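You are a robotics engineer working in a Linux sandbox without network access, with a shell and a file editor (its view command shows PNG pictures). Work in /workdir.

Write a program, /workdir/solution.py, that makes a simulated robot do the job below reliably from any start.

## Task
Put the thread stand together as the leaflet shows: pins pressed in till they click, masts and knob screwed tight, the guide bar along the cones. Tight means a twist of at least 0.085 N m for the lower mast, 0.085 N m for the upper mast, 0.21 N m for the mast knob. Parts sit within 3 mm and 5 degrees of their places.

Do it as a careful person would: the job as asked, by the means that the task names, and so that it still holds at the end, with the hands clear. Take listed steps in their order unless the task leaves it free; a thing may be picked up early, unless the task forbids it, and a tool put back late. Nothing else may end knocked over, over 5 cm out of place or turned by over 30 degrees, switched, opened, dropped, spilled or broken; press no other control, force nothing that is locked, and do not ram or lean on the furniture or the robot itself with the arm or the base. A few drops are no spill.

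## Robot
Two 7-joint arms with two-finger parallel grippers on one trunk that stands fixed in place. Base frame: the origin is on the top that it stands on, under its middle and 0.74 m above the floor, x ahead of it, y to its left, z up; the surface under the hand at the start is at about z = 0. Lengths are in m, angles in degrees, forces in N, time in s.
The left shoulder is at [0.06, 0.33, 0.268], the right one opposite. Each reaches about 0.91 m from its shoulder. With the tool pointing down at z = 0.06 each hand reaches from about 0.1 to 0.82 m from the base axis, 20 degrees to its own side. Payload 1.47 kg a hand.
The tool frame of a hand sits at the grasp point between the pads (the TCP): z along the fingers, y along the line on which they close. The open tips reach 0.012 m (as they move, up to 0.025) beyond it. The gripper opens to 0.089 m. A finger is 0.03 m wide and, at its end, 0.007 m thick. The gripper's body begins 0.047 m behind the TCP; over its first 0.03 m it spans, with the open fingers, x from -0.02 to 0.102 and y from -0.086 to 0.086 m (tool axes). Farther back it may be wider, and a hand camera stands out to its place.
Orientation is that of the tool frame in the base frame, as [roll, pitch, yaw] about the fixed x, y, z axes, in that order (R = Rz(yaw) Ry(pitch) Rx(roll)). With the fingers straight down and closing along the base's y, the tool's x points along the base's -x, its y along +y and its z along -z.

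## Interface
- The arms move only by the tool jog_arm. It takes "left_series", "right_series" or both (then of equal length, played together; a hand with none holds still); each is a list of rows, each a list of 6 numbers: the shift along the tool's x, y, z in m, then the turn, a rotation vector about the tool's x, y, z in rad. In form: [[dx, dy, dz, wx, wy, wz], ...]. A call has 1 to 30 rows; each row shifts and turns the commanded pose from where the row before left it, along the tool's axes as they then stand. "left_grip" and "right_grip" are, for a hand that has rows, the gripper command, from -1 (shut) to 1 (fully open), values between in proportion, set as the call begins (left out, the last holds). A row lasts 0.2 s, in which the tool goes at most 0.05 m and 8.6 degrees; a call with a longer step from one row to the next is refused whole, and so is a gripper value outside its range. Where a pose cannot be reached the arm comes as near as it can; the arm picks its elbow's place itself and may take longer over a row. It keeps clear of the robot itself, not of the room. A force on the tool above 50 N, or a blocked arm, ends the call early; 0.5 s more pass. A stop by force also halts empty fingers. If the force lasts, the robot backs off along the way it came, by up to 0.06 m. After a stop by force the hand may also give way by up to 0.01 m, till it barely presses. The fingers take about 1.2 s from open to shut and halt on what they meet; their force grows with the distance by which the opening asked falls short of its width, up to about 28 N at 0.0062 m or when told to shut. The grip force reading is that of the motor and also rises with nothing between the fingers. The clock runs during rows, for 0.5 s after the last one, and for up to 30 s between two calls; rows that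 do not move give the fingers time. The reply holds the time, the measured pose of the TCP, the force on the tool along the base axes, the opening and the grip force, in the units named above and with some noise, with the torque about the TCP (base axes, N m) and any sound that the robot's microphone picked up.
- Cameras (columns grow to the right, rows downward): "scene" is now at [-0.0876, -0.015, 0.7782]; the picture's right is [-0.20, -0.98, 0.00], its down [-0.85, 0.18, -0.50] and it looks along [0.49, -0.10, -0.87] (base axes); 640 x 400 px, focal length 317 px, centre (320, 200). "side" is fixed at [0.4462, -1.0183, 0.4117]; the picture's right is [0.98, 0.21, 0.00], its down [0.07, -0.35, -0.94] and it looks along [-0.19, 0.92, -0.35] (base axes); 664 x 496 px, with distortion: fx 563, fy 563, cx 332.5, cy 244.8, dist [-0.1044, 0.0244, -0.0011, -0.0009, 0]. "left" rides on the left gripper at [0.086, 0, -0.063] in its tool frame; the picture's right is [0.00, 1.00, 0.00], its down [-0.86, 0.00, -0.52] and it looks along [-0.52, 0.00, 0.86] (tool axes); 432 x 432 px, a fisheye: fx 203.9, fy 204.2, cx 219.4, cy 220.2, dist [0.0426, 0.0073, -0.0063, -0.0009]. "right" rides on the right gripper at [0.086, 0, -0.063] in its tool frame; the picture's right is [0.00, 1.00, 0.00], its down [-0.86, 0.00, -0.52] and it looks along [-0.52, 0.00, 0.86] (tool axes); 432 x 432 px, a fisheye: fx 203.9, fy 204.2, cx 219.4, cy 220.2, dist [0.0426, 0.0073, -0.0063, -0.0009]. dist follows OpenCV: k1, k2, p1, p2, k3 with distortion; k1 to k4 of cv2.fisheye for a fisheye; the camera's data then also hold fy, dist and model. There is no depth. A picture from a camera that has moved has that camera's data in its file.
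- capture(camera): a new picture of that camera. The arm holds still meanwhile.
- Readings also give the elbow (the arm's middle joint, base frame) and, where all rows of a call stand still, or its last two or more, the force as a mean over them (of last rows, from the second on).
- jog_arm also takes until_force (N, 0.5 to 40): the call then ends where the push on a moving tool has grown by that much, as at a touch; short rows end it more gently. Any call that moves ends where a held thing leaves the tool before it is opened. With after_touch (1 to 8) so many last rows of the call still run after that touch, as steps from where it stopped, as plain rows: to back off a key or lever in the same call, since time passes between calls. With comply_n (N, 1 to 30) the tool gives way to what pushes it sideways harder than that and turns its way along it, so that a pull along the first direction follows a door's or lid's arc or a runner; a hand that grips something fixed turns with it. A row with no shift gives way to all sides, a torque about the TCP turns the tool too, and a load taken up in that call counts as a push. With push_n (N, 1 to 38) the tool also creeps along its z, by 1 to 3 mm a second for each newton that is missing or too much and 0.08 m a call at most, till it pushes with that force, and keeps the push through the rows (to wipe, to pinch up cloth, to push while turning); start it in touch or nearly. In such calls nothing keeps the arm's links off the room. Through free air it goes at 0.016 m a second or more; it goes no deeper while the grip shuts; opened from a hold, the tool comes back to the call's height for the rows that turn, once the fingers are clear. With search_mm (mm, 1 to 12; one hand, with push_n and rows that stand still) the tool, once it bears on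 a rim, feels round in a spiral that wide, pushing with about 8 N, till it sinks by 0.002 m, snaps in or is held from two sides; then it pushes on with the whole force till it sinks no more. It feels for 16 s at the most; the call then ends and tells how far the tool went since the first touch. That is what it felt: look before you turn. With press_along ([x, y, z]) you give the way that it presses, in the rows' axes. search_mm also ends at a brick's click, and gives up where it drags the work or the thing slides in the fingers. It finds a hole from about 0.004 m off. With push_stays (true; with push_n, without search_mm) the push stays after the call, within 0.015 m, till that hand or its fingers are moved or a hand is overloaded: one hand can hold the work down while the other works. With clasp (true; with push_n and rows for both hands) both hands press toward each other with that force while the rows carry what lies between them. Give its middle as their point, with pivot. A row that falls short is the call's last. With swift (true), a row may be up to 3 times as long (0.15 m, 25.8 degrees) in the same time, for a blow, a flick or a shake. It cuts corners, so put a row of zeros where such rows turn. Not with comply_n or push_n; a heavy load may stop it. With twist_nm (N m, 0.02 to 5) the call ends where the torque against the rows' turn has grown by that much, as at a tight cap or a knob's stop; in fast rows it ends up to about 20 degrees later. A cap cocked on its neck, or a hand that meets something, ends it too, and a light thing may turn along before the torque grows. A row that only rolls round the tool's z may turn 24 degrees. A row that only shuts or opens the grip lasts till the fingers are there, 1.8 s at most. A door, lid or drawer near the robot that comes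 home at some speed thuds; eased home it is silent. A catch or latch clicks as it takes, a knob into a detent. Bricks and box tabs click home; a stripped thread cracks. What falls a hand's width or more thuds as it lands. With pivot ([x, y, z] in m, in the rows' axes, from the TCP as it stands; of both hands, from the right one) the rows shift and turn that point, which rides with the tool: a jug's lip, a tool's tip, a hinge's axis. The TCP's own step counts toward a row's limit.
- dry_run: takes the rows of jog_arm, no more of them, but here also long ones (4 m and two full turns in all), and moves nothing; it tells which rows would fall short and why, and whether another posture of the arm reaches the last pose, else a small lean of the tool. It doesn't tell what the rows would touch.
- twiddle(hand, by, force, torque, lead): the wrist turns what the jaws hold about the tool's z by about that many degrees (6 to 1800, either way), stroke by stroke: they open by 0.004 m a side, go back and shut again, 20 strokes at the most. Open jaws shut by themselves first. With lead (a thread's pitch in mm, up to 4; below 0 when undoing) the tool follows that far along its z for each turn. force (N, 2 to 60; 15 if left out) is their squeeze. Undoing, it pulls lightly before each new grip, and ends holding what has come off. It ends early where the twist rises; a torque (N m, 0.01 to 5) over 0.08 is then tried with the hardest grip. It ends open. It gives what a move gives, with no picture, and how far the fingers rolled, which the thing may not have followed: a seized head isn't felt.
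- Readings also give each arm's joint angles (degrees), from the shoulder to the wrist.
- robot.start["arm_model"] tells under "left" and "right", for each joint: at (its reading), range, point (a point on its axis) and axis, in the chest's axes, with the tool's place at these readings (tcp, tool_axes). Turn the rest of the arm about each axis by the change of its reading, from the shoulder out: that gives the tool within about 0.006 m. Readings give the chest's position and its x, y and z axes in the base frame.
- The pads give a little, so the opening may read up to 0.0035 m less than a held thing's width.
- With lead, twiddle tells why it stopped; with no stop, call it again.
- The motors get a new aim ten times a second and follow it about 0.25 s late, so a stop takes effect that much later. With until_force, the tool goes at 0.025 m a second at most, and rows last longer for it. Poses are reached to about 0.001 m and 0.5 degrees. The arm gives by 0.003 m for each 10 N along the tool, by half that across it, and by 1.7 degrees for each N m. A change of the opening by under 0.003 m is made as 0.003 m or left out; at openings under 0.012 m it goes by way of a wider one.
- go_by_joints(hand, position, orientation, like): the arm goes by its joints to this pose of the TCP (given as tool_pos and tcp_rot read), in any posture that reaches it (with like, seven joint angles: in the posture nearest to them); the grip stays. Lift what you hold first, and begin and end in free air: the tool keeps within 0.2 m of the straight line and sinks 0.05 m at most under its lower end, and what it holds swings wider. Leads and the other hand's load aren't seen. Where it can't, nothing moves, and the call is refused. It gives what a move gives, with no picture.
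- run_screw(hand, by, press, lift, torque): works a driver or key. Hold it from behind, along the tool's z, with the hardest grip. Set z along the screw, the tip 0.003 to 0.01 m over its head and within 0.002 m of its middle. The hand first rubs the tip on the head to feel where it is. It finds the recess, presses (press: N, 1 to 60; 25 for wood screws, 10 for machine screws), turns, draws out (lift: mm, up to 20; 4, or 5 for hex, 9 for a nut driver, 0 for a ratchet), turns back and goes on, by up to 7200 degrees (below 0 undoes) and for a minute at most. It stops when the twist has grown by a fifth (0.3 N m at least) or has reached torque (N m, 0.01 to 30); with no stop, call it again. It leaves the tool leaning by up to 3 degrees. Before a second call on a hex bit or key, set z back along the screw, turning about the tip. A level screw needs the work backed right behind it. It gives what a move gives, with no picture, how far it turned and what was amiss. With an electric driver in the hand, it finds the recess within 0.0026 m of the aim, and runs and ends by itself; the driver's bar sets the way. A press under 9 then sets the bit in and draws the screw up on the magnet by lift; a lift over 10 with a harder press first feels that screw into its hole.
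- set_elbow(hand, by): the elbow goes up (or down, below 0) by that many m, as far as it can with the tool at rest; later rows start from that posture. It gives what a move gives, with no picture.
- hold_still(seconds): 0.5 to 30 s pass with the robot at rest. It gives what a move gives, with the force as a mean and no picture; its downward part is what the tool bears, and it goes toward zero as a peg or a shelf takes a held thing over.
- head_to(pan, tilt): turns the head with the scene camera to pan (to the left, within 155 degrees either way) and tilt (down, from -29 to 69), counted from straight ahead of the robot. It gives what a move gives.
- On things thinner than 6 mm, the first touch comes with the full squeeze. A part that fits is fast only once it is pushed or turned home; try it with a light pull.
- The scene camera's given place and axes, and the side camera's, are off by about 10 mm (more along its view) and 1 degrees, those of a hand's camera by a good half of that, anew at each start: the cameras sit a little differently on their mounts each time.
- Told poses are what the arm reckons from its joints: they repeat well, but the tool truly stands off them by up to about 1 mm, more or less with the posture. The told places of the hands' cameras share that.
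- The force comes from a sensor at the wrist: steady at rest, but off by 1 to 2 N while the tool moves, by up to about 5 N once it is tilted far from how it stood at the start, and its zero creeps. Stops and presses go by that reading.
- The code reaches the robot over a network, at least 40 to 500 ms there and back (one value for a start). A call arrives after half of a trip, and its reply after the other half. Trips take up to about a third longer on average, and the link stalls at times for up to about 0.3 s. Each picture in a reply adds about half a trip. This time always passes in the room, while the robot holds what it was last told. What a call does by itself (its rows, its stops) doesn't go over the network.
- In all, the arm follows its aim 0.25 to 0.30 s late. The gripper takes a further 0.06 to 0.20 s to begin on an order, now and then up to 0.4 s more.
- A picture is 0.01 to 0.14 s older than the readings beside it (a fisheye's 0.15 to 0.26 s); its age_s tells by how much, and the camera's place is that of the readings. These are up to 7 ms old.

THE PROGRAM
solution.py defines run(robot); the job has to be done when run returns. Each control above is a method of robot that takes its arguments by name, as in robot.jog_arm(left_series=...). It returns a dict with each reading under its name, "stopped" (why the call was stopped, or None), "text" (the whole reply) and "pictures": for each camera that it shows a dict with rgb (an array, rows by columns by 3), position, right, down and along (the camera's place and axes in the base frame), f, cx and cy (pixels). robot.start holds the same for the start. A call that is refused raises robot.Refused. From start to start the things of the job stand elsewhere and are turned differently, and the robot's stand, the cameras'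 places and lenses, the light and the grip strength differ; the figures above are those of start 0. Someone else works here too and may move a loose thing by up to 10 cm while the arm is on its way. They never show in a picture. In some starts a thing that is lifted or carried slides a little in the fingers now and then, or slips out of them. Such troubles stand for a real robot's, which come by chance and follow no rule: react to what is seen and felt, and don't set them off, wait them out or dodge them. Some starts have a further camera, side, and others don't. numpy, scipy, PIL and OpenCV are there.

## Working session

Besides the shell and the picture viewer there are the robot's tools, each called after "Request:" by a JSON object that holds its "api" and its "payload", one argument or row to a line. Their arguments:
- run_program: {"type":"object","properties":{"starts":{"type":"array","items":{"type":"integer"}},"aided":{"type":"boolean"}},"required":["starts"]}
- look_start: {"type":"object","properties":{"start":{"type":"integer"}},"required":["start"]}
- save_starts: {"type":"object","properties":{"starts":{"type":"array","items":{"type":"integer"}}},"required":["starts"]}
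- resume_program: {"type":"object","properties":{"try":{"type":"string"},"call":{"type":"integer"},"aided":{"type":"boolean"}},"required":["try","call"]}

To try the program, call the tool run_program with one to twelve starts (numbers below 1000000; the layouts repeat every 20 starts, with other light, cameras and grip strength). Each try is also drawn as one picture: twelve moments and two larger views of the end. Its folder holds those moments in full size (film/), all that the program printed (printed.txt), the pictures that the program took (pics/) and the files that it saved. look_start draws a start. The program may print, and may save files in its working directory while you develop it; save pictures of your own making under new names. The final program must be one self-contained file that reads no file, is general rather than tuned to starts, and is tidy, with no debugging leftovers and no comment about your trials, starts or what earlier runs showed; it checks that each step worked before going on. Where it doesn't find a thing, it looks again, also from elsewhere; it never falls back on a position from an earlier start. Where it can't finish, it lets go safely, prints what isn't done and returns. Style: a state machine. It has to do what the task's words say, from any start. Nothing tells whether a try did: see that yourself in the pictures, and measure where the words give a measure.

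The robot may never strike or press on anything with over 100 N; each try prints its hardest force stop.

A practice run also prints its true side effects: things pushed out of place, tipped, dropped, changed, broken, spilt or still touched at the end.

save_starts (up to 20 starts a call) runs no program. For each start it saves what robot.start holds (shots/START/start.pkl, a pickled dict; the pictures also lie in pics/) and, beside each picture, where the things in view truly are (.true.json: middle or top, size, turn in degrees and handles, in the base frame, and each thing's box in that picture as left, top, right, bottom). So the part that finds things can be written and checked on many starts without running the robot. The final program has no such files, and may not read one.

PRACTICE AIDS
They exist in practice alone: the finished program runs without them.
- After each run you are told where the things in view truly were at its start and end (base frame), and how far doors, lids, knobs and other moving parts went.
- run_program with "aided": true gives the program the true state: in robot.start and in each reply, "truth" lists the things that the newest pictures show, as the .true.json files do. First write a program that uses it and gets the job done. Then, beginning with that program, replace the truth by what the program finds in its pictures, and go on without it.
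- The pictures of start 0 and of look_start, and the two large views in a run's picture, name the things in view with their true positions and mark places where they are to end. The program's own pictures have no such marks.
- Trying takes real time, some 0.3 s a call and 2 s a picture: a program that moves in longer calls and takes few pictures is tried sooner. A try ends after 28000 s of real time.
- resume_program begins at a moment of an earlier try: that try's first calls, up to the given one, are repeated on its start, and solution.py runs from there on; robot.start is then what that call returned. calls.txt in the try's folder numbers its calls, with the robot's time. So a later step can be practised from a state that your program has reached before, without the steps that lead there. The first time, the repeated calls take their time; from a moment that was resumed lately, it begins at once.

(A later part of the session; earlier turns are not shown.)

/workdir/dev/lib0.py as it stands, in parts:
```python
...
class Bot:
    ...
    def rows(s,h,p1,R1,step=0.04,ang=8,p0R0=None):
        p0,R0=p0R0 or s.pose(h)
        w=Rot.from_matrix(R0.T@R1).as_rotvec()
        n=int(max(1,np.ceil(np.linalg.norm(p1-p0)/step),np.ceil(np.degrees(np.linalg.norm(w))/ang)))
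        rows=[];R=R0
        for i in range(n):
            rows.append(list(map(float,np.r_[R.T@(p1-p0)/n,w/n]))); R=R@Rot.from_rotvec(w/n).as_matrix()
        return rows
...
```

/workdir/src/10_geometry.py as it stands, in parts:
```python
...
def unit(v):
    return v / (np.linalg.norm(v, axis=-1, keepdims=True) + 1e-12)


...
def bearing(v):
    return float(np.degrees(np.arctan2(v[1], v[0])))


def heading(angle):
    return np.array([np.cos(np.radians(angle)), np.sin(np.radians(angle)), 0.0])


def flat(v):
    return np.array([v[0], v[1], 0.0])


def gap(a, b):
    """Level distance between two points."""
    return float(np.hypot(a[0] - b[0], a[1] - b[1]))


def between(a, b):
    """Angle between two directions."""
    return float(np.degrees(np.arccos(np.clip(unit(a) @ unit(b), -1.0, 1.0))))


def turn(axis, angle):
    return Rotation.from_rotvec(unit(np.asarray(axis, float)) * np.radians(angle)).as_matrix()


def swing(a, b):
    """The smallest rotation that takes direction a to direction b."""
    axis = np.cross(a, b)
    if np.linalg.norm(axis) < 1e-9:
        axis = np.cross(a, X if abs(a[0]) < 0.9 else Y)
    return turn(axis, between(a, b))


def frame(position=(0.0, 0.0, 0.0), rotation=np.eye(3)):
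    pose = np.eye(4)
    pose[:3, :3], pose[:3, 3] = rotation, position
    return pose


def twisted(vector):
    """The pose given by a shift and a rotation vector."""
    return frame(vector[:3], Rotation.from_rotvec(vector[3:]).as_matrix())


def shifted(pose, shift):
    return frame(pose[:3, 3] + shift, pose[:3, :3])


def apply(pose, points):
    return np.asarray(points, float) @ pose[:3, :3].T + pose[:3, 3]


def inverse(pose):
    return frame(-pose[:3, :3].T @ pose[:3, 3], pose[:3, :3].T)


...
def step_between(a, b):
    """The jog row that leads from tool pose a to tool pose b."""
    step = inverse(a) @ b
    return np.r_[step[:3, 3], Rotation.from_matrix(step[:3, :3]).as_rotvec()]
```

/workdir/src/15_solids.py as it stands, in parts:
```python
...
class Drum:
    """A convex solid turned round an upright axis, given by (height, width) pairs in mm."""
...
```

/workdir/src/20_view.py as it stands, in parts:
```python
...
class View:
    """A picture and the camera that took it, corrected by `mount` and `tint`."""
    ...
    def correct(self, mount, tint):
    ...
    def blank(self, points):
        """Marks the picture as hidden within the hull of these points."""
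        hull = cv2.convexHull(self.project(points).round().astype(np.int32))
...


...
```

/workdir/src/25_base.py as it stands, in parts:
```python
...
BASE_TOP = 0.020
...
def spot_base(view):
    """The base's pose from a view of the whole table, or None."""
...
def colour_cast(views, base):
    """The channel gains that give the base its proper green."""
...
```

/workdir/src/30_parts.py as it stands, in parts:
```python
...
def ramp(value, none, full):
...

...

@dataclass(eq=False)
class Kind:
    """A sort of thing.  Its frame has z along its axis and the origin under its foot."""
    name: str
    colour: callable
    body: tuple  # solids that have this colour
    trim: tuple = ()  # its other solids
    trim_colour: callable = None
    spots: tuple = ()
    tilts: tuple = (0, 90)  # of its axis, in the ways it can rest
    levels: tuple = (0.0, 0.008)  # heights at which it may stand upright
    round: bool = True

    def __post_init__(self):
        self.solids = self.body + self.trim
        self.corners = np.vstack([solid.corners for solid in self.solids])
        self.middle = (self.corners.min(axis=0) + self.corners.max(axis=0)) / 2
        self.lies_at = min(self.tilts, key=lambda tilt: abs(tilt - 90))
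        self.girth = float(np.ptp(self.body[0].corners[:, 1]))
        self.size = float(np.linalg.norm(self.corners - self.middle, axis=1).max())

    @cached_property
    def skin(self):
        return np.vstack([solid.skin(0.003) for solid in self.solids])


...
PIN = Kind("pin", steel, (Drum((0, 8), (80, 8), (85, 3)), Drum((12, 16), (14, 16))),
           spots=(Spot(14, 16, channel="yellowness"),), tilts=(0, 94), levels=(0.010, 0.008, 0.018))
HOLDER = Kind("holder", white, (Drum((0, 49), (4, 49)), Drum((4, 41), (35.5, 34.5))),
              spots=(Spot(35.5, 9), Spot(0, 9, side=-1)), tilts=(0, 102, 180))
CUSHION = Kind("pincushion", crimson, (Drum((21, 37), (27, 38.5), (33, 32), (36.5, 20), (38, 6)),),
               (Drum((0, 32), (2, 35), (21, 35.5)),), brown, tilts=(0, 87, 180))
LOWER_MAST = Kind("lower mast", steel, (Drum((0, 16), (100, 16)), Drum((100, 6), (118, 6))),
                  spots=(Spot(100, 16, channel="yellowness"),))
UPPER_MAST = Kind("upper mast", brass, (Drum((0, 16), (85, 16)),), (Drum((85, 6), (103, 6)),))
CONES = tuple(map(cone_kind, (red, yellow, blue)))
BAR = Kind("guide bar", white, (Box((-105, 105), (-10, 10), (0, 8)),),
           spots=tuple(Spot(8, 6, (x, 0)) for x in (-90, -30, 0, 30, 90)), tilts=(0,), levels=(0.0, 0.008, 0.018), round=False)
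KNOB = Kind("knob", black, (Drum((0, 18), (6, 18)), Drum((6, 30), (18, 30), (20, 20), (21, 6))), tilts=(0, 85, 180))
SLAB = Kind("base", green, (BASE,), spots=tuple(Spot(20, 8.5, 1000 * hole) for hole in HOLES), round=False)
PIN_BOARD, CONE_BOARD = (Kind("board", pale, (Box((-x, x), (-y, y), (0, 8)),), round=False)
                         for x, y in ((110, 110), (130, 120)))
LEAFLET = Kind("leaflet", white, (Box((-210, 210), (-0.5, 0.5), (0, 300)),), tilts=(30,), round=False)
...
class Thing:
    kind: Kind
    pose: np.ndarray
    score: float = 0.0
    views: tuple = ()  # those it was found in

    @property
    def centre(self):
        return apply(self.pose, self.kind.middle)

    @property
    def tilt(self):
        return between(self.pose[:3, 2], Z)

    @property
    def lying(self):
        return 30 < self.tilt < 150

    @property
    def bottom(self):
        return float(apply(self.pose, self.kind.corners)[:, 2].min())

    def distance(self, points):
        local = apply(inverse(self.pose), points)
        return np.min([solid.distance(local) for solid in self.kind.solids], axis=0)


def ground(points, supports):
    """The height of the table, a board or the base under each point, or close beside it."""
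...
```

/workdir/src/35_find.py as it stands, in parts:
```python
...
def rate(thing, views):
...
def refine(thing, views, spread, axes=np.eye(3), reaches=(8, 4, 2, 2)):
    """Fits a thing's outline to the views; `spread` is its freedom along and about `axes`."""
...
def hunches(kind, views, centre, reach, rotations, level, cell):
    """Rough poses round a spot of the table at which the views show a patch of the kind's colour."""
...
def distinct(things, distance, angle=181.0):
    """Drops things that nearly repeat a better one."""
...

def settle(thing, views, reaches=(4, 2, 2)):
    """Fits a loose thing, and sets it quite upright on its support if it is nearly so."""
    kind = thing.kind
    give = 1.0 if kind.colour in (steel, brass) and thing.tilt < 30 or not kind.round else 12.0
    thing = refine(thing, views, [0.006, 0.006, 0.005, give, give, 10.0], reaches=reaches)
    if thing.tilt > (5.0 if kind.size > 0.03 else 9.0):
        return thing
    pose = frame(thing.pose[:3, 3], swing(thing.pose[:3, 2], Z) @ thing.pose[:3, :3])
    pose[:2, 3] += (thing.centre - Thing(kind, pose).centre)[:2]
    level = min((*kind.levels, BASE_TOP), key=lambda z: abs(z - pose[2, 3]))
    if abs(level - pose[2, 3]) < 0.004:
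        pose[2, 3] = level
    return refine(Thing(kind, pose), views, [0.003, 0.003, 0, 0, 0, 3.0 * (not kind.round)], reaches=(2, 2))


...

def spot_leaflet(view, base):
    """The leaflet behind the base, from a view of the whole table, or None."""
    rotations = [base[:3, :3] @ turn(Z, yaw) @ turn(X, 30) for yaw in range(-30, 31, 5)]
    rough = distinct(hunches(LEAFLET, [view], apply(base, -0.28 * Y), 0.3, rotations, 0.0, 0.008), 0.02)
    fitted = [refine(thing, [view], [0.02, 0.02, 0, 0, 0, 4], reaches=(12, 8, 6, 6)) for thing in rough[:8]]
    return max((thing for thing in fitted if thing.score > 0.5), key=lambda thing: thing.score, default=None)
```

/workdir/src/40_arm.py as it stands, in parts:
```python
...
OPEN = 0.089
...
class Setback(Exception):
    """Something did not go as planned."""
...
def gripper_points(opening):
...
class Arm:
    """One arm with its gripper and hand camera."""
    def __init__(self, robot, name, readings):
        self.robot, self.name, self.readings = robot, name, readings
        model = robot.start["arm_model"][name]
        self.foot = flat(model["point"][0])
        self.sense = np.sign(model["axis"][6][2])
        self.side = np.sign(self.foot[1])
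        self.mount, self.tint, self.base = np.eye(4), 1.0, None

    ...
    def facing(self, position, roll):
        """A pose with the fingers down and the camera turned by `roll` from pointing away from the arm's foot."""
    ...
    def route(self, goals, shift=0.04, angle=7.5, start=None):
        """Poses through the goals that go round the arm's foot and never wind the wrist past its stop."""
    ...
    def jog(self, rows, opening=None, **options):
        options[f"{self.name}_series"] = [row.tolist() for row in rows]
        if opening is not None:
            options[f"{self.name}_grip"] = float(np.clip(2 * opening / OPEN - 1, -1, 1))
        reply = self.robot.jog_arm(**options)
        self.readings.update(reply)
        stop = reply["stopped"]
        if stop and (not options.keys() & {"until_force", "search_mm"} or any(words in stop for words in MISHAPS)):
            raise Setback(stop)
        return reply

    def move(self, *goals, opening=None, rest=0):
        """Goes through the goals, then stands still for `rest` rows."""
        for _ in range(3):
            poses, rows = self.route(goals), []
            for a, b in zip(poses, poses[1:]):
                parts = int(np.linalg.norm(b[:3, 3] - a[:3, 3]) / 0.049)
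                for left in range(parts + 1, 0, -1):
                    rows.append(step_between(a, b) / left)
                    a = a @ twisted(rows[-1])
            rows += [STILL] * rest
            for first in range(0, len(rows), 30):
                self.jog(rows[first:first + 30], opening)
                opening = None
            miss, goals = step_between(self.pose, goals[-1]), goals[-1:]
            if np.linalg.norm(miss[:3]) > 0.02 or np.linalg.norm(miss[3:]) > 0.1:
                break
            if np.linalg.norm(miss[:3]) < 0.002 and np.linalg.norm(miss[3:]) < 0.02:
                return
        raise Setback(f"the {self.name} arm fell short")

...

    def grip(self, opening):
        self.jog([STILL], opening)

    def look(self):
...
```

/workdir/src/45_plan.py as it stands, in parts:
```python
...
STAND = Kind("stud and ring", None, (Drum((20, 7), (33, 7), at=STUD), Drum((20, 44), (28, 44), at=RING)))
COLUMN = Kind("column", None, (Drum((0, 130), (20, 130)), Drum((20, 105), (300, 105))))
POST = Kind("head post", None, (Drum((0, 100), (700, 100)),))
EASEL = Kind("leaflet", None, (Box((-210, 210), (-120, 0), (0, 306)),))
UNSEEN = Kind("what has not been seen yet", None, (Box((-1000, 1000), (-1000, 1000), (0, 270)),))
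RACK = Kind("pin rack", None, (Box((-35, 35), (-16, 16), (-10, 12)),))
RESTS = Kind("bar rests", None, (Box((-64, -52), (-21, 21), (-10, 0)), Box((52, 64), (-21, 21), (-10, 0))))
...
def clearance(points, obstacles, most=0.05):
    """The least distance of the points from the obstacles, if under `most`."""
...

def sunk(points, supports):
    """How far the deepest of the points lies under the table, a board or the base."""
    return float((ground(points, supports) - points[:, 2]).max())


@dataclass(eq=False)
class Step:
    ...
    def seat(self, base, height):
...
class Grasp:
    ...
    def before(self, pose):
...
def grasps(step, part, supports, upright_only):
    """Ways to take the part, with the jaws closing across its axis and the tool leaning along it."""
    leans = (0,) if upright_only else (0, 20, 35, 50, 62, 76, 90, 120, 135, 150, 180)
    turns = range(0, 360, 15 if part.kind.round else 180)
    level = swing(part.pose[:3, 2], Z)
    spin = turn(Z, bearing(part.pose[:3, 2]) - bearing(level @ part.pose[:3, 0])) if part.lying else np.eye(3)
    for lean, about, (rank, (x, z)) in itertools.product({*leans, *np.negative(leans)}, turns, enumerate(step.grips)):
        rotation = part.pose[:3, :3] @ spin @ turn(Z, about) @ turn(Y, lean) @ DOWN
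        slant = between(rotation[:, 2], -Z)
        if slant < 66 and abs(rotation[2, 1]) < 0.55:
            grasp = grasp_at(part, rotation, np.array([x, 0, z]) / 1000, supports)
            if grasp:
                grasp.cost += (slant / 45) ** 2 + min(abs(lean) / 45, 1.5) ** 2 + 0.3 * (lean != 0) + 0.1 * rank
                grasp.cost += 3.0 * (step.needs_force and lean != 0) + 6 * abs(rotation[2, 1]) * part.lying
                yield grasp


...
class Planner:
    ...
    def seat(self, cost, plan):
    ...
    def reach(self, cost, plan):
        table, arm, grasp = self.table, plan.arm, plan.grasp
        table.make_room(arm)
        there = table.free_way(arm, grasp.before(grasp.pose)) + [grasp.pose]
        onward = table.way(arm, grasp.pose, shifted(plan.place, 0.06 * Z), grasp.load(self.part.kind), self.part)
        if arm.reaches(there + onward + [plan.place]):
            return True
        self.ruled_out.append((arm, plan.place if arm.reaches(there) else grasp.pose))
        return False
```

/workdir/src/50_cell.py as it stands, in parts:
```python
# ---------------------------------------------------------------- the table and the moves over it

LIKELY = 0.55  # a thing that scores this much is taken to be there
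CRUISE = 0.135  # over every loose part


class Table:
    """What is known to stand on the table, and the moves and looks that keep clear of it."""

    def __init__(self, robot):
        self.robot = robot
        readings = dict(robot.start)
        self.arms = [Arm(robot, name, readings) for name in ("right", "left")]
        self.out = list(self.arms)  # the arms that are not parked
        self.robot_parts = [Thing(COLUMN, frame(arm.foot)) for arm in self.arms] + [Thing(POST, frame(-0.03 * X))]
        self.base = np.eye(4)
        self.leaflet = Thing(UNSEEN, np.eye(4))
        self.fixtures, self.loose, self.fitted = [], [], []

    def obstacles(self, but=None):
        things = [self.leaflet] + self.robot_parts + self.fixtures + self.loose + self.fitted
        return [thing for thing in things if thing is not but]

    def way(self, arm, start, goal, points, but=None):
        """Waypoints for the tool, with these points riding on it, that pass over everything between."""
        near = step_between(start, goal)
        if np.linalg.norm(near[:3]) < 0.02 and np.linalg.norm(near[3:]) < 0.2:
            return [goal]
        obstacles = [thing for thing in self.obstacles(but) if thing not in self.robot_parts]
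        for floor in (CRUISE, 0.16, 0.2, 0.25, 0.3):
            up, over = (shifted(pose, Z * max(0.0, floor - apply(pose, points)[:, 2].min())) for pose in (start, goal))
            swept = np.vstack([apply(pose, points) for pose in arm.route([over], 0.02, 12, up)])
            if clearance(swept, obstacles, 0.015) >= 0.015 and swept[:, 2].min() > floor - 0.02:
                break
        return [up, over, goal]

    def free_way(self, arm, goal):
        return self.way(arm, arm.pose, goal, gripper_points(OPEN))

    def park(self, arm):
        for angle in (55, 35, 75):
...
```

```bash
cd /workdir && python3 - <<'E'
def sub(f,a,b):
    s=open(f).read(); assert a in s,(f,a); open(f,'w').write(s.replace(a,b))
def cut(f,a,b,new):
    s=open(f).read(); i=s.index(a); j=s.index(b,i) if b else len(s); open(f,'w').write(s[:i]+new+s[j:])
f='src/30_parts.py'
sub(f,"    levels: tuple = (0.0, 0.008)  # heights at which it may stand upright\n","    perch: float = 0.0  # its height in its rack, if it has one\n")
sub(f,"levels=(0.010, 0.008, 0.018))","perch=0.010)")
sub(f,"tilts=(0,), levels=(0.0, 0.008, 0.018), round=False)","tilts=(0,), perch=0.018, round=False)")
cut('src/45_plan.py','def sunk(','@dataclass(eq=False)\nclass Step','')
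s=open(f).read()+'''

def sunk(points, supports):
    """How far the deepest of the points lies under the table, a board or the base."""
    return float((ground(points, supports) - points[:, 2]).max())
'''
open(f,'w').write(s)
f='src/35_find.py'
cut(f,'def settle(','def spot_leaflet(','''def settle(thing, views, supports, reaches=(4, 2, 2)):
    """Fits a loose thing, and sets it quite upright and quite on its support if it is nearly so."""
    kind = thing.kind
    give = 1.0 if kind.thin and thing.tilt < 30 else 12.0 if kind.round else 3.0
    thing = refine(thing, views, [0.006, 0.006, 0.005, give, give, 10.0], reaches=reaches)
    rotation, upright = thing.pose[:3, :3], thing.tilt < (1.5 if kind is BAR else 5.0 if kind.size > 0.03 else 9.0)
    if upright:
        rotation = swing(rotation[:, 2], Z) @ rotation
    pose = frame(thing.centre, rotation) @ frame(-kind.middle)
    lifts = [sunk(apply(pose, kind.skin), supports)] + [kind.perch - pose[2, 3]] * (upright and kind.perch > 0)
    lift = min(lifts, key=abs)
    if abs(lift) < 0.004:
        spin = 0.0 if upright and kind.round else 3.0
        thing = refine(Thing(kind, shifted(pose, lift * Z)), views, [0.003, 0.003, 0, 0, 0, spin], reaches=(2, 2))
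    odd = min(abs(thing.tilt - tilt) for tilt in kind.tilts) > 20
    thing.score -= 0.03 * (thing.tilt > 25) + 0.08 * odd + ramp(lift, 0.004, 0.05) + 0.12 * ramp(-lift, 0.004, 0.01)
    return thing


def search(kind, views, centre, reach, level, tilts, free):
    """Rough poses of things of a kind round a spot, the likeliest first; `free` tells where one could be."""
    for tilt in tilts:
        yaws = range(0, 360 if kind.round else 180, 6 if kind.thin or kind is BAR else 15)
        rotations = [turn(Z, yaw) @ turn(X, tilt) for yaw in ([0] if kind.round and tilt % 180 == 0 else yaws)]
        rough = hunches(kind, views, centre, reach, rotations, level, 0.002 if kind.thin and not tilt else 0.004)
        yield from distinct(list(filter(free, rough[:400])), 0.012 if kind.thin else 0.02, 40)[:16 if kind.thin else 9]


def spot_flat(kind, views, centre, reach, rotations):
    """The likeliest place of a big thing on the table, or None."""
    rough = distinct(hunches(kind, views, centre, reach, rotations, 0.0, kind.size / 32), 0.02)
    fitted = [refine(thing, views, [0.015, 0.015, 0, 0, 0, 4], reaches=(12, 8, 5, 3)) for thing in rough[:8]]
    return max((thing for thing in fitted if thing.score > 0.5), key=lambda thing: thing.score, default=None)


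''')
cut(f,'def spot_leaflet(',None,'')
sub('src/30_parts.py','''        self.girth =''','''        self.thin = self.colour in (steel, brass)
        self.girth =''')
f='src/40_arm.py'
sub(f,'self.mount, self.tint, self.base = np.eye(4), 1.0, None','self.mount, self.tint = np.eye(4), 1.0\n        self.cargo = np.zeros((0, 3))  # points of what it holds, in the tool frame')
sub(f,'''    def move(self, *goals, opening=None, rest=0):
        """Goes through the goals, then stands still for `rest` rows."""''','''    def move(self, *goals, opening=None, rest=0, exact=True):
        """Goes through the goals, then stands still for `rest` rows."""''')
sub(f,'''            if np.linalg.norm(miss[:3]) > 0.02 or np.linalg.norm(miss[3:]) > 0.1:
                break
            if np.linalg.norm(miss[:3]) < 0.002 and np.linalg.norm(miss[3:]) < 0.02:
                return
''','''            if not exact or np.linalg.norm(miss[:3]) < 0.003 and np.linalg.norm(miss[3:]) < 0.02:
                return
            if np.linalg.norm(miss[:3]) > 0.02 or np.linalg.norm(miss[3:]) > 0.1:
                break
''')
sub(f,'''        self.readings.update(reply)
        stop =''','''        self.readings.update(reply)
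        self.heard += str(reply.get("heard"))
        stop =''')
sub(f,'''  # points of what it holds, in the tool frame''','''  # points of what it holds, in the tool frame
        self.heard = ""''')
sub(f,'''    def grip(self, opening):''','''    def press(self, force, depth):
        """Pushes straight down, slowly, with up to this force."""
        row = np.r_[-0.0012 * Z @ self.pose[:3, :3], 0, 0, 0]
        self.jog([row] * min(30, int(depth / 0.0012) + 1), until_force=force)

    def grip(self, opening):''')
sub(f,'''    @property
    def opening(self):''','''    @property
    def bulk(self):
        """The points that ride on the tool."""
        return self.cargo if len(self.cargo) else gripper_points(OPEN)

    @property
    def opening(self):''')
s=open('src/50_cell.py').read()
open('src/50_cell.py','w').write('''# ---------------------------------------------------------------- the table and the moves over it

LIKELY = 0.55  # a thing that scores this much is taken to be there
CRUISE = 0.135  # over every loose part


class Table:
    """What is known to stand on the table, and the moves and looks that keep clear of it."""

    def __init__(self, robot):
        self.robot = robot
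        readings = dict(robot.start)
        self.arms = [Arm(robot, name, readings) for name in ("right", "left")]
        self.out = list(self.arms)  # the arms that are not parked
        self.robot_parts = [Thing(COLUMN, frame(arm.foot)) for arm in self.arms] + [Thing(POST, frame(-0.03 * X))]
        self.base = np.eye(4)
        self.leaflet = Thing(UNSEEN, np.eye(4))
        self.boards, self.racks, self.loose, self.fitted = [], [], [], []
        self.mirages = []  # sightings that proved false

    @property
    def supports(self):
        return [Thing(SLAB, self.base)] + self.boards

    def obstacles(self, but=None):
        things = [self.leaflet, Thing(STAND, self.base)] + self.robot_parts + self.racks + self.loose + self.fitted
        return [thing for thing in things if thing is not but]

    def lay_bys(self, part):
        """(cost, point) for some level spots between the robot and the leaflet with room for a part."""
        obstacles, patch = self.obstacles(but=part), np.vstack([Drum.RING * (part.kind.size + 0.008), 0 * Z])
        spots = []
        for x, y in itertools.product(np.arange(-0.38, 0.39, 0.02), np.arange(-0.12, 0.21, 0.02)):
            spot = apply(self.base, (x, y, 0.0))
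            levels = ground(spot + patch, self.supports)
            if spot[0] > 0.12 and np.ptp(levels) == 0 and levels[0] < BASE_TOP:
                spot[2] = levels[0]
                room = clearance(spot[None] + 0.01 * Z, obstacles, 0.2) - part.kind.size
                ease = min(abs(gap(spot, arm.foot) - 0.34) for arm in self.arms)
                if room > 0.015:
                    spots.append((2 - 20 * min(room, 0.1) + 6 * ease + gap(spot, part.centre), spot))
        kept = []
        for cost, spot in sorted(spots, key=lambda entry: entry[0]):
            if all(gap(spot, other) > 0.08 for _, other in kept):
                kept.append((cost, spot))
        return kept[:4]

    # -- moving

    def way(self, arm, start, goal, points, but=None):
        """Waypoints for the tool, with these points riding on it, that pass over everything between."""
        near = step_between(start, goal)
        if np.linalg.norm(near[:3]) < 0.02 and np.linalg.norm(near[3:]) < 0.2:
            return [goal]
        obstacles = [thing for thing in self.obstacles(but) if thing not in self.robot_parts]
        for floor in (CRUISE, 0.16, 0.2, 0.25, 0.3):
            up, over = (shifted(pose, Z * max(0.0, floor - apply(pose, points)[:, 2].min())) for pose in (start, goal))
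            swept = np.vstack([apply(pose, points) for pose in arm.route([over], 0.02, 12, up)])
            if clearance(swept, obstacles, 0.015) >= 0.015 and swept[:, 2].min() > floor - 0.02:
                break
        return [up, over, goal]

    def free_way(self, arm, goal):
        return self.way(arm, arm.pose, goal, arm.bulk)

    def park(self, arm):
        for angle in (55, 35, 75):
            way = self.free_way(arm, arm.facing(arm.foot + 0.3 * heading(angle * arm.side) + 0.33 * Z, 0))
            if arm.reaches(way):
                break
        arm.move(*way, exact=False)
        self.out.remove(arm)

    def make_room(self, arm):
        """Parks the other arm."""
        for other in [other for other in self.out if other is not arm]:
            self.park(other)

    def go(self, arm, way, **options):
        self.make_room(arm)
        self.out = [arm]
        arm.move(*way, rest=2, **options)

    # -- looking

    def look_at(self, arm, point, roll):
        """A view from about this point, or None if the arm cannot get there."""
        self.make_room(arm)
        outward = flat(point - arm.foot)
        for push, lift in itertools.product((0.0, 0.06), (0.0, 0.05, 0.12)):
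            pose = arm.facing(point + unit(outward) * (max(0.0, 0.2 - gap(point, arm.foot)) + push) + lift * Z, roll)
            points = apply(pose, arm.bulk)
            if clearance(points, self.obstacles()) > 0.02 and points[:, 2].min() > CRUISE:
                way = self.free_way(arm, pose)
                if arm.reaches(way):
                    self.go(arm, way, opening=None if len(arm.cargo) else OPEN, exact=False)
                    return arm.look()
        return None

    def look_round(self, arm, shots):
        """Views for (point, roll) pairs, taken in the order that is nearest for the wrist."""
        if abs(shots[-1][1] - arm.roll(arm.pose)) < abs(shots[0][1] - arm.roll(arm.pose)):
            shots = shots[::-1]
        return [view for view in (self.look_at(arm, *shot) for shot in shots) if view]

    def views_of(self, point, height, arm=None):
        """Views of a spot from three sides, by the arm that is best placed."""
        arms = sorted(self.arms, key=lambda arm: abs(gap(point, arm.foot) - 0.33) - 0.08 * (arm in self.out))
        views = []
        for arm in [arm] if arm else arms:
            if len(views) < 2:
                views += self.look_round(arm, [(flat(point) + Z * height, roll) for roll in (-100, 0, 100)])
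        return views

    def overview(self):
        """Finds the base and the leaflet, roughly, with the head camera."""
        for head in (None, (0, 62), (-25, 55), (25, 55), (0, 45)):
            if head:
                self.robot.head_to(pan=head[0], tilt=head[1])
            view = View(self.robot.capture(camera="scene")["pictures"]["scene"])
            base = spot_base(view)
            if base is not None:
                view.correct(np.eye(4), colour_cast([view], base))
                base = base @ frame(rotation=turn(Z, 180 * (base[:3, 1] @ base[:3, 3] > 0)))
                sheet = spot_flat(LEAFLET, [view], apply(base, -0.28 * Y), 0.3, turns(base, 30, 30))
                if sheet:
                    self.base, self.leaflet = base, Thing(EASEL, sheet.pose)
                    return
        raise Setback("the base and the leaflet are not in sight")

    def calibrate(self, arm):
        """Calibrates an arm's camera on the base; returns the base's pose and the views."""
        centre, views = flat(self.base[:3, 3]), []
        for rolls in ((-105, -35, 35, 105), (70, 0, -70)):
            views += self.look_round(arm, [(centre - 0.03 * heading(bearing(centre - arm.foot) + roll) + Z * z, roll)
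                                           for roll, z in zip(rolls, itertools.cycle((0.22, 0.165)))])
            if len(views) > 2:
                base, mount, share = calibrate(views, self.base)
                if share > 0.65:
                    arm.mount, arm.tint = mount, colour_cast(views, base)
                    for view in views:
                        view.correct(arm.mount, arm.tint)
                    return base, views
        raise Setback(f"the {arm.name} camera does not make out the base")

    def place_leaflet(self, views):
        sheet = refine(Thing(LEAFLET, self.leaflet.pose), views, [0.02, 0.02, 0, 0, 0, 3], reaches=(16, 12, 8, 5, 2, 2))
        if sheet.score > 0.4:
            self.leaflet = Thing(EASEL, sheet.pose)

    def mask(self, view, things):
        for thing in things:
            view.blank(apply(thing.pose, thing.kind.corners))
        return view

    def base_stands(self, view):
        """Whether a view shows the base where it is thought to be."""
        known = rate(Thing(SLAB, self.base), [self.mask(view, self.fitted)])
        return known.score > max(0.6, refine(known, [view], [0.003, 0.003, 0, 0, 0, 1], reaches=(8, 4, 2)).score - 0.1)

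    def find_base(self, arm):
        """Finds the base anew, with what is on it."""
        views = self.views_of(self.base[:3, 3], 0.24, arm)
        slab = spot_flat(SLAB, views, self.base[:3, 3], 0.3, turns(self.base, 45))
        if slab is None:
            raise Setback("the base is not in sight")
        for reaches in (None, (3, 2, 2)):
            if reaches:
                slab = refine(slab, [self.mask(view, self.fitted) for view in views], [0.002, 0.002, 0, 0, 0, 1], reaches=reaches)
            for thing in self.fitted:
                thing.pose = slab.pose @ inverse(self.base) @ thing.pose
            self.base = slab.pose

    def could_be(self, thing):
        """Whether there is room for a thing where it seems to be."""
        sideways, ahead, _ = apply(inverse(self.leaflet.pose), flat(thing.centre))
        if abs(sideways) < 0.21 and -0.14 < ahead < 0:
            return False
        if any(other.kind is thing.kind and gap(other.centre, thing.centre) < 0.01 for other in self.mirages):
            return False
        core = thing.centre + (apply(thing.pose, thing.kind.corners[::5]) - thing.centre) * 0.4
        others = self.robot_parts + self.fitted + self.loose
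        return all(np.mean(other.distance(core) < 0.002) < 0.3 for other in others
                   if gap(other.centre, thing.centre) < other.kind.size + thing.kind.size)

    def spot(self, kind, views, centre, reach, tilts):
        """Likely things of a kind round a spot that are not known yet, the best first."""
        rough = [thing for tilt in tilts for thing in search(
            kind, views, centre, reach, kind.perch if kind.perch and not tilt else 0.004, [tilt], self.could_be)]
        if gap(centre, self.base[:3, 3]) < reach + 0.1 and reach < 0.3 or kind is BAR and reach < 0.3:
            rough += search(kind, views, centre, reach, 0.004 if kind is BAR else BASE_TOP, tilts, self.could_be)
        found = [settle(thing, views, self.supports, (4, 2, 2) if kind.thin else (8, 4, 2, 2)) for thing in rough]
        return [thing for thing in distinct(list(filter(self.could_be, found)), 0.025) if thing.score > LIKELY]

    def survey(self):
        """Calibrates both cameras and notes what lies on either side of the base."""
        for arm in self.arms[::-1]:
            self.park(arm)
        self.overview()
        views, bases = [], []
        for arm, spots in zip(self.arms, (((-0.24, -0.03), (-0.38, -0.1)), ((0.24, -0.05), (0.34, 0.05)))):
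            base, more = self.calibrate(arm)
            if not bases:
                self.leaflet.pose = shifted(self.leaflet.pose, base[:3, 3] - self.base[:3, 3])
            self.base, bases, views = base, bases + [base], views + more
            self.place_leaflet(views)
            near, far = (apply(self.base, (*spot, 0.2)) for spot in spots)
            views += self.look_round(arm, [(near, roll) for roll in (-100, 0, 100)])
            views += self.look_round(arm, [(far + 0.04 * Z, roll) for roll in (-60, 60)])
        self.base = bases[0] @ twisted(step_between(*bases) / 2)
        self.place_leaflet(views)
        for side, board, kinds in ((1, PIN_BOARD, (HOLDER, CUSHION, PIN)),
                                   (-1, CONE_BOARD, (*CONES, BAR, UPPER_MAST, KNOB, LOWER_MAST))):
            centre = apply(self.base, (0.3 * side, -0.03, 0))
            nearest = sorted(views, key=lambda view: gap(view.eye, centre))[:7]
            self.boards += filter(None, [spot_flat(board, nearest, centre, 0.25, turns(self.base, 10))])
            for kind in kinds:
                found = self.spot(kind, nearest, centre, 0.3, kind.tilts[:1 if kind.thin else None])
                self.loose += found[:3 if kind in (PIN, HOLDER) else 1]
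        self.racks = ([Thing(RACK, frame(pin.pose[:3, 3], self.base[:3, :3])) for pin in self.loose if pin.kind is PIN]
                      + [Thing(RESTS, bar.pose) for bar in self.loose if bar.kind is BAR])

    def study(self, step, point, height=0.165):
        """Looks at a spot from three sides; returns the likeliest new part for the step there, or None."""
        views = self.views_of(point, height)
        found = self.spot(step.kind, views, point, height * 0.95, step.kind.tilts) if views else []
        seated = Thing(step.kind, step.seat(self.base, step.rests))
        if views and gap(point, seated.centre) < 0.1:
            seated = refine(seated, views, [0.001, 0.001, 0.003, 0.5, 0.5, 3.0], reaches=(4, 2, 2))
            if seated.score > max([LIKELY] + [thing.score - 0.1 for thing in found]):
                return seated
        return found[0] if found else None

    def hunt(self, step, point):
        """Looks for a step's part at a point first, then all over the table."""
        spots = [apply(self.base, (x, y, 0)) for x in (-0.5, -0.25, 0.0, 0.25, 0.5) for y in (-0.15, 0.1)]
        for spot, height in [(point, 0.165)] + [(spot, 0.26) for spot in sorted(spots, key=lambda p: gap(p, point))]:
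            thing = self.study(step, spot, height)
            if thing and (height > 0.2 or gap(thing.centre, spot) > 0.08):
                thing = self.study(step, thing.centre)
            if thing:
                return thing
        return None
''')
s=open('src/35_find.py').read().rstrip('\n')+'''


def turns(pose, most, tilt=0):
    """Rotations that differ from a pose's by up to `most` about the vertical."""
    return [pose[:3, :3] @ turn(Z, yaw) @ turn(X, tilt) for yaw in range(-most, most + 1, 5)]
'''
open('src/35_find.py','w').write(s)
sub('src/45_plan.py','''    turns = range(0, 360, 15 if part.kind.round else 180)
''','''    sides = range(0, 360, 15 if part.kind.round else 180)
''')
sub('src/45_plan.py','np.negative(leans)}, turns,','np.negative(leans)}, sides,')
sub('src/45_plan.py','''        table.make_room(arm)
        there = table.free_way(arm, grasp.before(grasp.pose)) + [grasp.pose]''','''        table.make_room(arm)
        there = table.free_way(arm, grasp.before(grasp.pose)) + [grasp.pose]''')
E
grep -n "half_turn" src/25_base.py
```

```text
54:            half_turn = frame(rotation=turn(Z, 180))
55:            sharp = [sum(trace_holes(v, pose, 2).weight.sum() for v in views) for pose in (base, base @ half_turn)]
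56:            start = base = base @ half_turn if sharp[1] > sharp[0] else base
```

```bash
cd /workdir && grep -h "rolled" runs/*/printed.txt | cut -c1-520 | sed 's/.*j7=[-0-9.]*//' | sort | uniq | awk 'NR%3==1' | head -6
```

```text
[twiddle {'by': 1000, 'lead': 1.0, 'torque': 0.25}] t=485.3 p=[0.2782, 0.0438, 0.2468] rot=[179.4, -0.3, 79.3] F=[-0.5, 0.4, -0.1] Mz=0.01 w=0.0439  {'fingers rolled': 1000.0, 'strokes': 7}
[twiddle {'by': 1800, 'lead': 1.0, 'torque': 0.12}] t=209.6 p=[0.2801, 0.0405, 0.1625] rot=[-179.9, 0.0, -179.8] F=[0.1, 0.0, -0.1] Mz=0.0 w=0.0  {'fingers rolled': 0.0, 'strokes': 0}
[twiddle {'by': 1800, 'lead': 1.0, 'torque': 0.2}] t=359.8 p=[0.2783, 0.0436, 0.2157] rot=[-179.9, -0.1, 59.4] F=[-0.1, 0.0, -0.3] Mz=0.01 w=0.0248  {'fingers rolled': 543.0, 'strokes': 7}
[twiddle {'by': 500, 'lead': 1.0, 'torque': 0.25}] t=469.3 p=[0.2784, 0.0432, 0.2478] rot=[-179.2, -0.2, 39.6] F=[-0.3, 0.3, -0.1] Mz=0.01 w=0.0428  {'fingers rolled': 500.0, 'strokes': 4}
[twiddle {'by': 500, 'lead': 1.0, 'torque': 0.25}] t=580.8 p=[0.2782, 0.0427, 0.2437] rot=[-178.9, 0.6, -20.8] F=[-0.4, 0.5, -0.1] Mz=0.01 w=0.0439  {'fingers rolled': 500.0, 'strokes': 4}
[twiddle {'by': 900, 'lead': 1.0, 'torque': 0.25}] t=538.1 p=[0.2779, 0.0435, 0.2432] rot=[179.9, -0.2, -100.5] F=[-0.4, 0.6, -0.3] Mz=0.0 w=0.0439  {'fingers rolled': 900.0, 'strokes': 6}
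```

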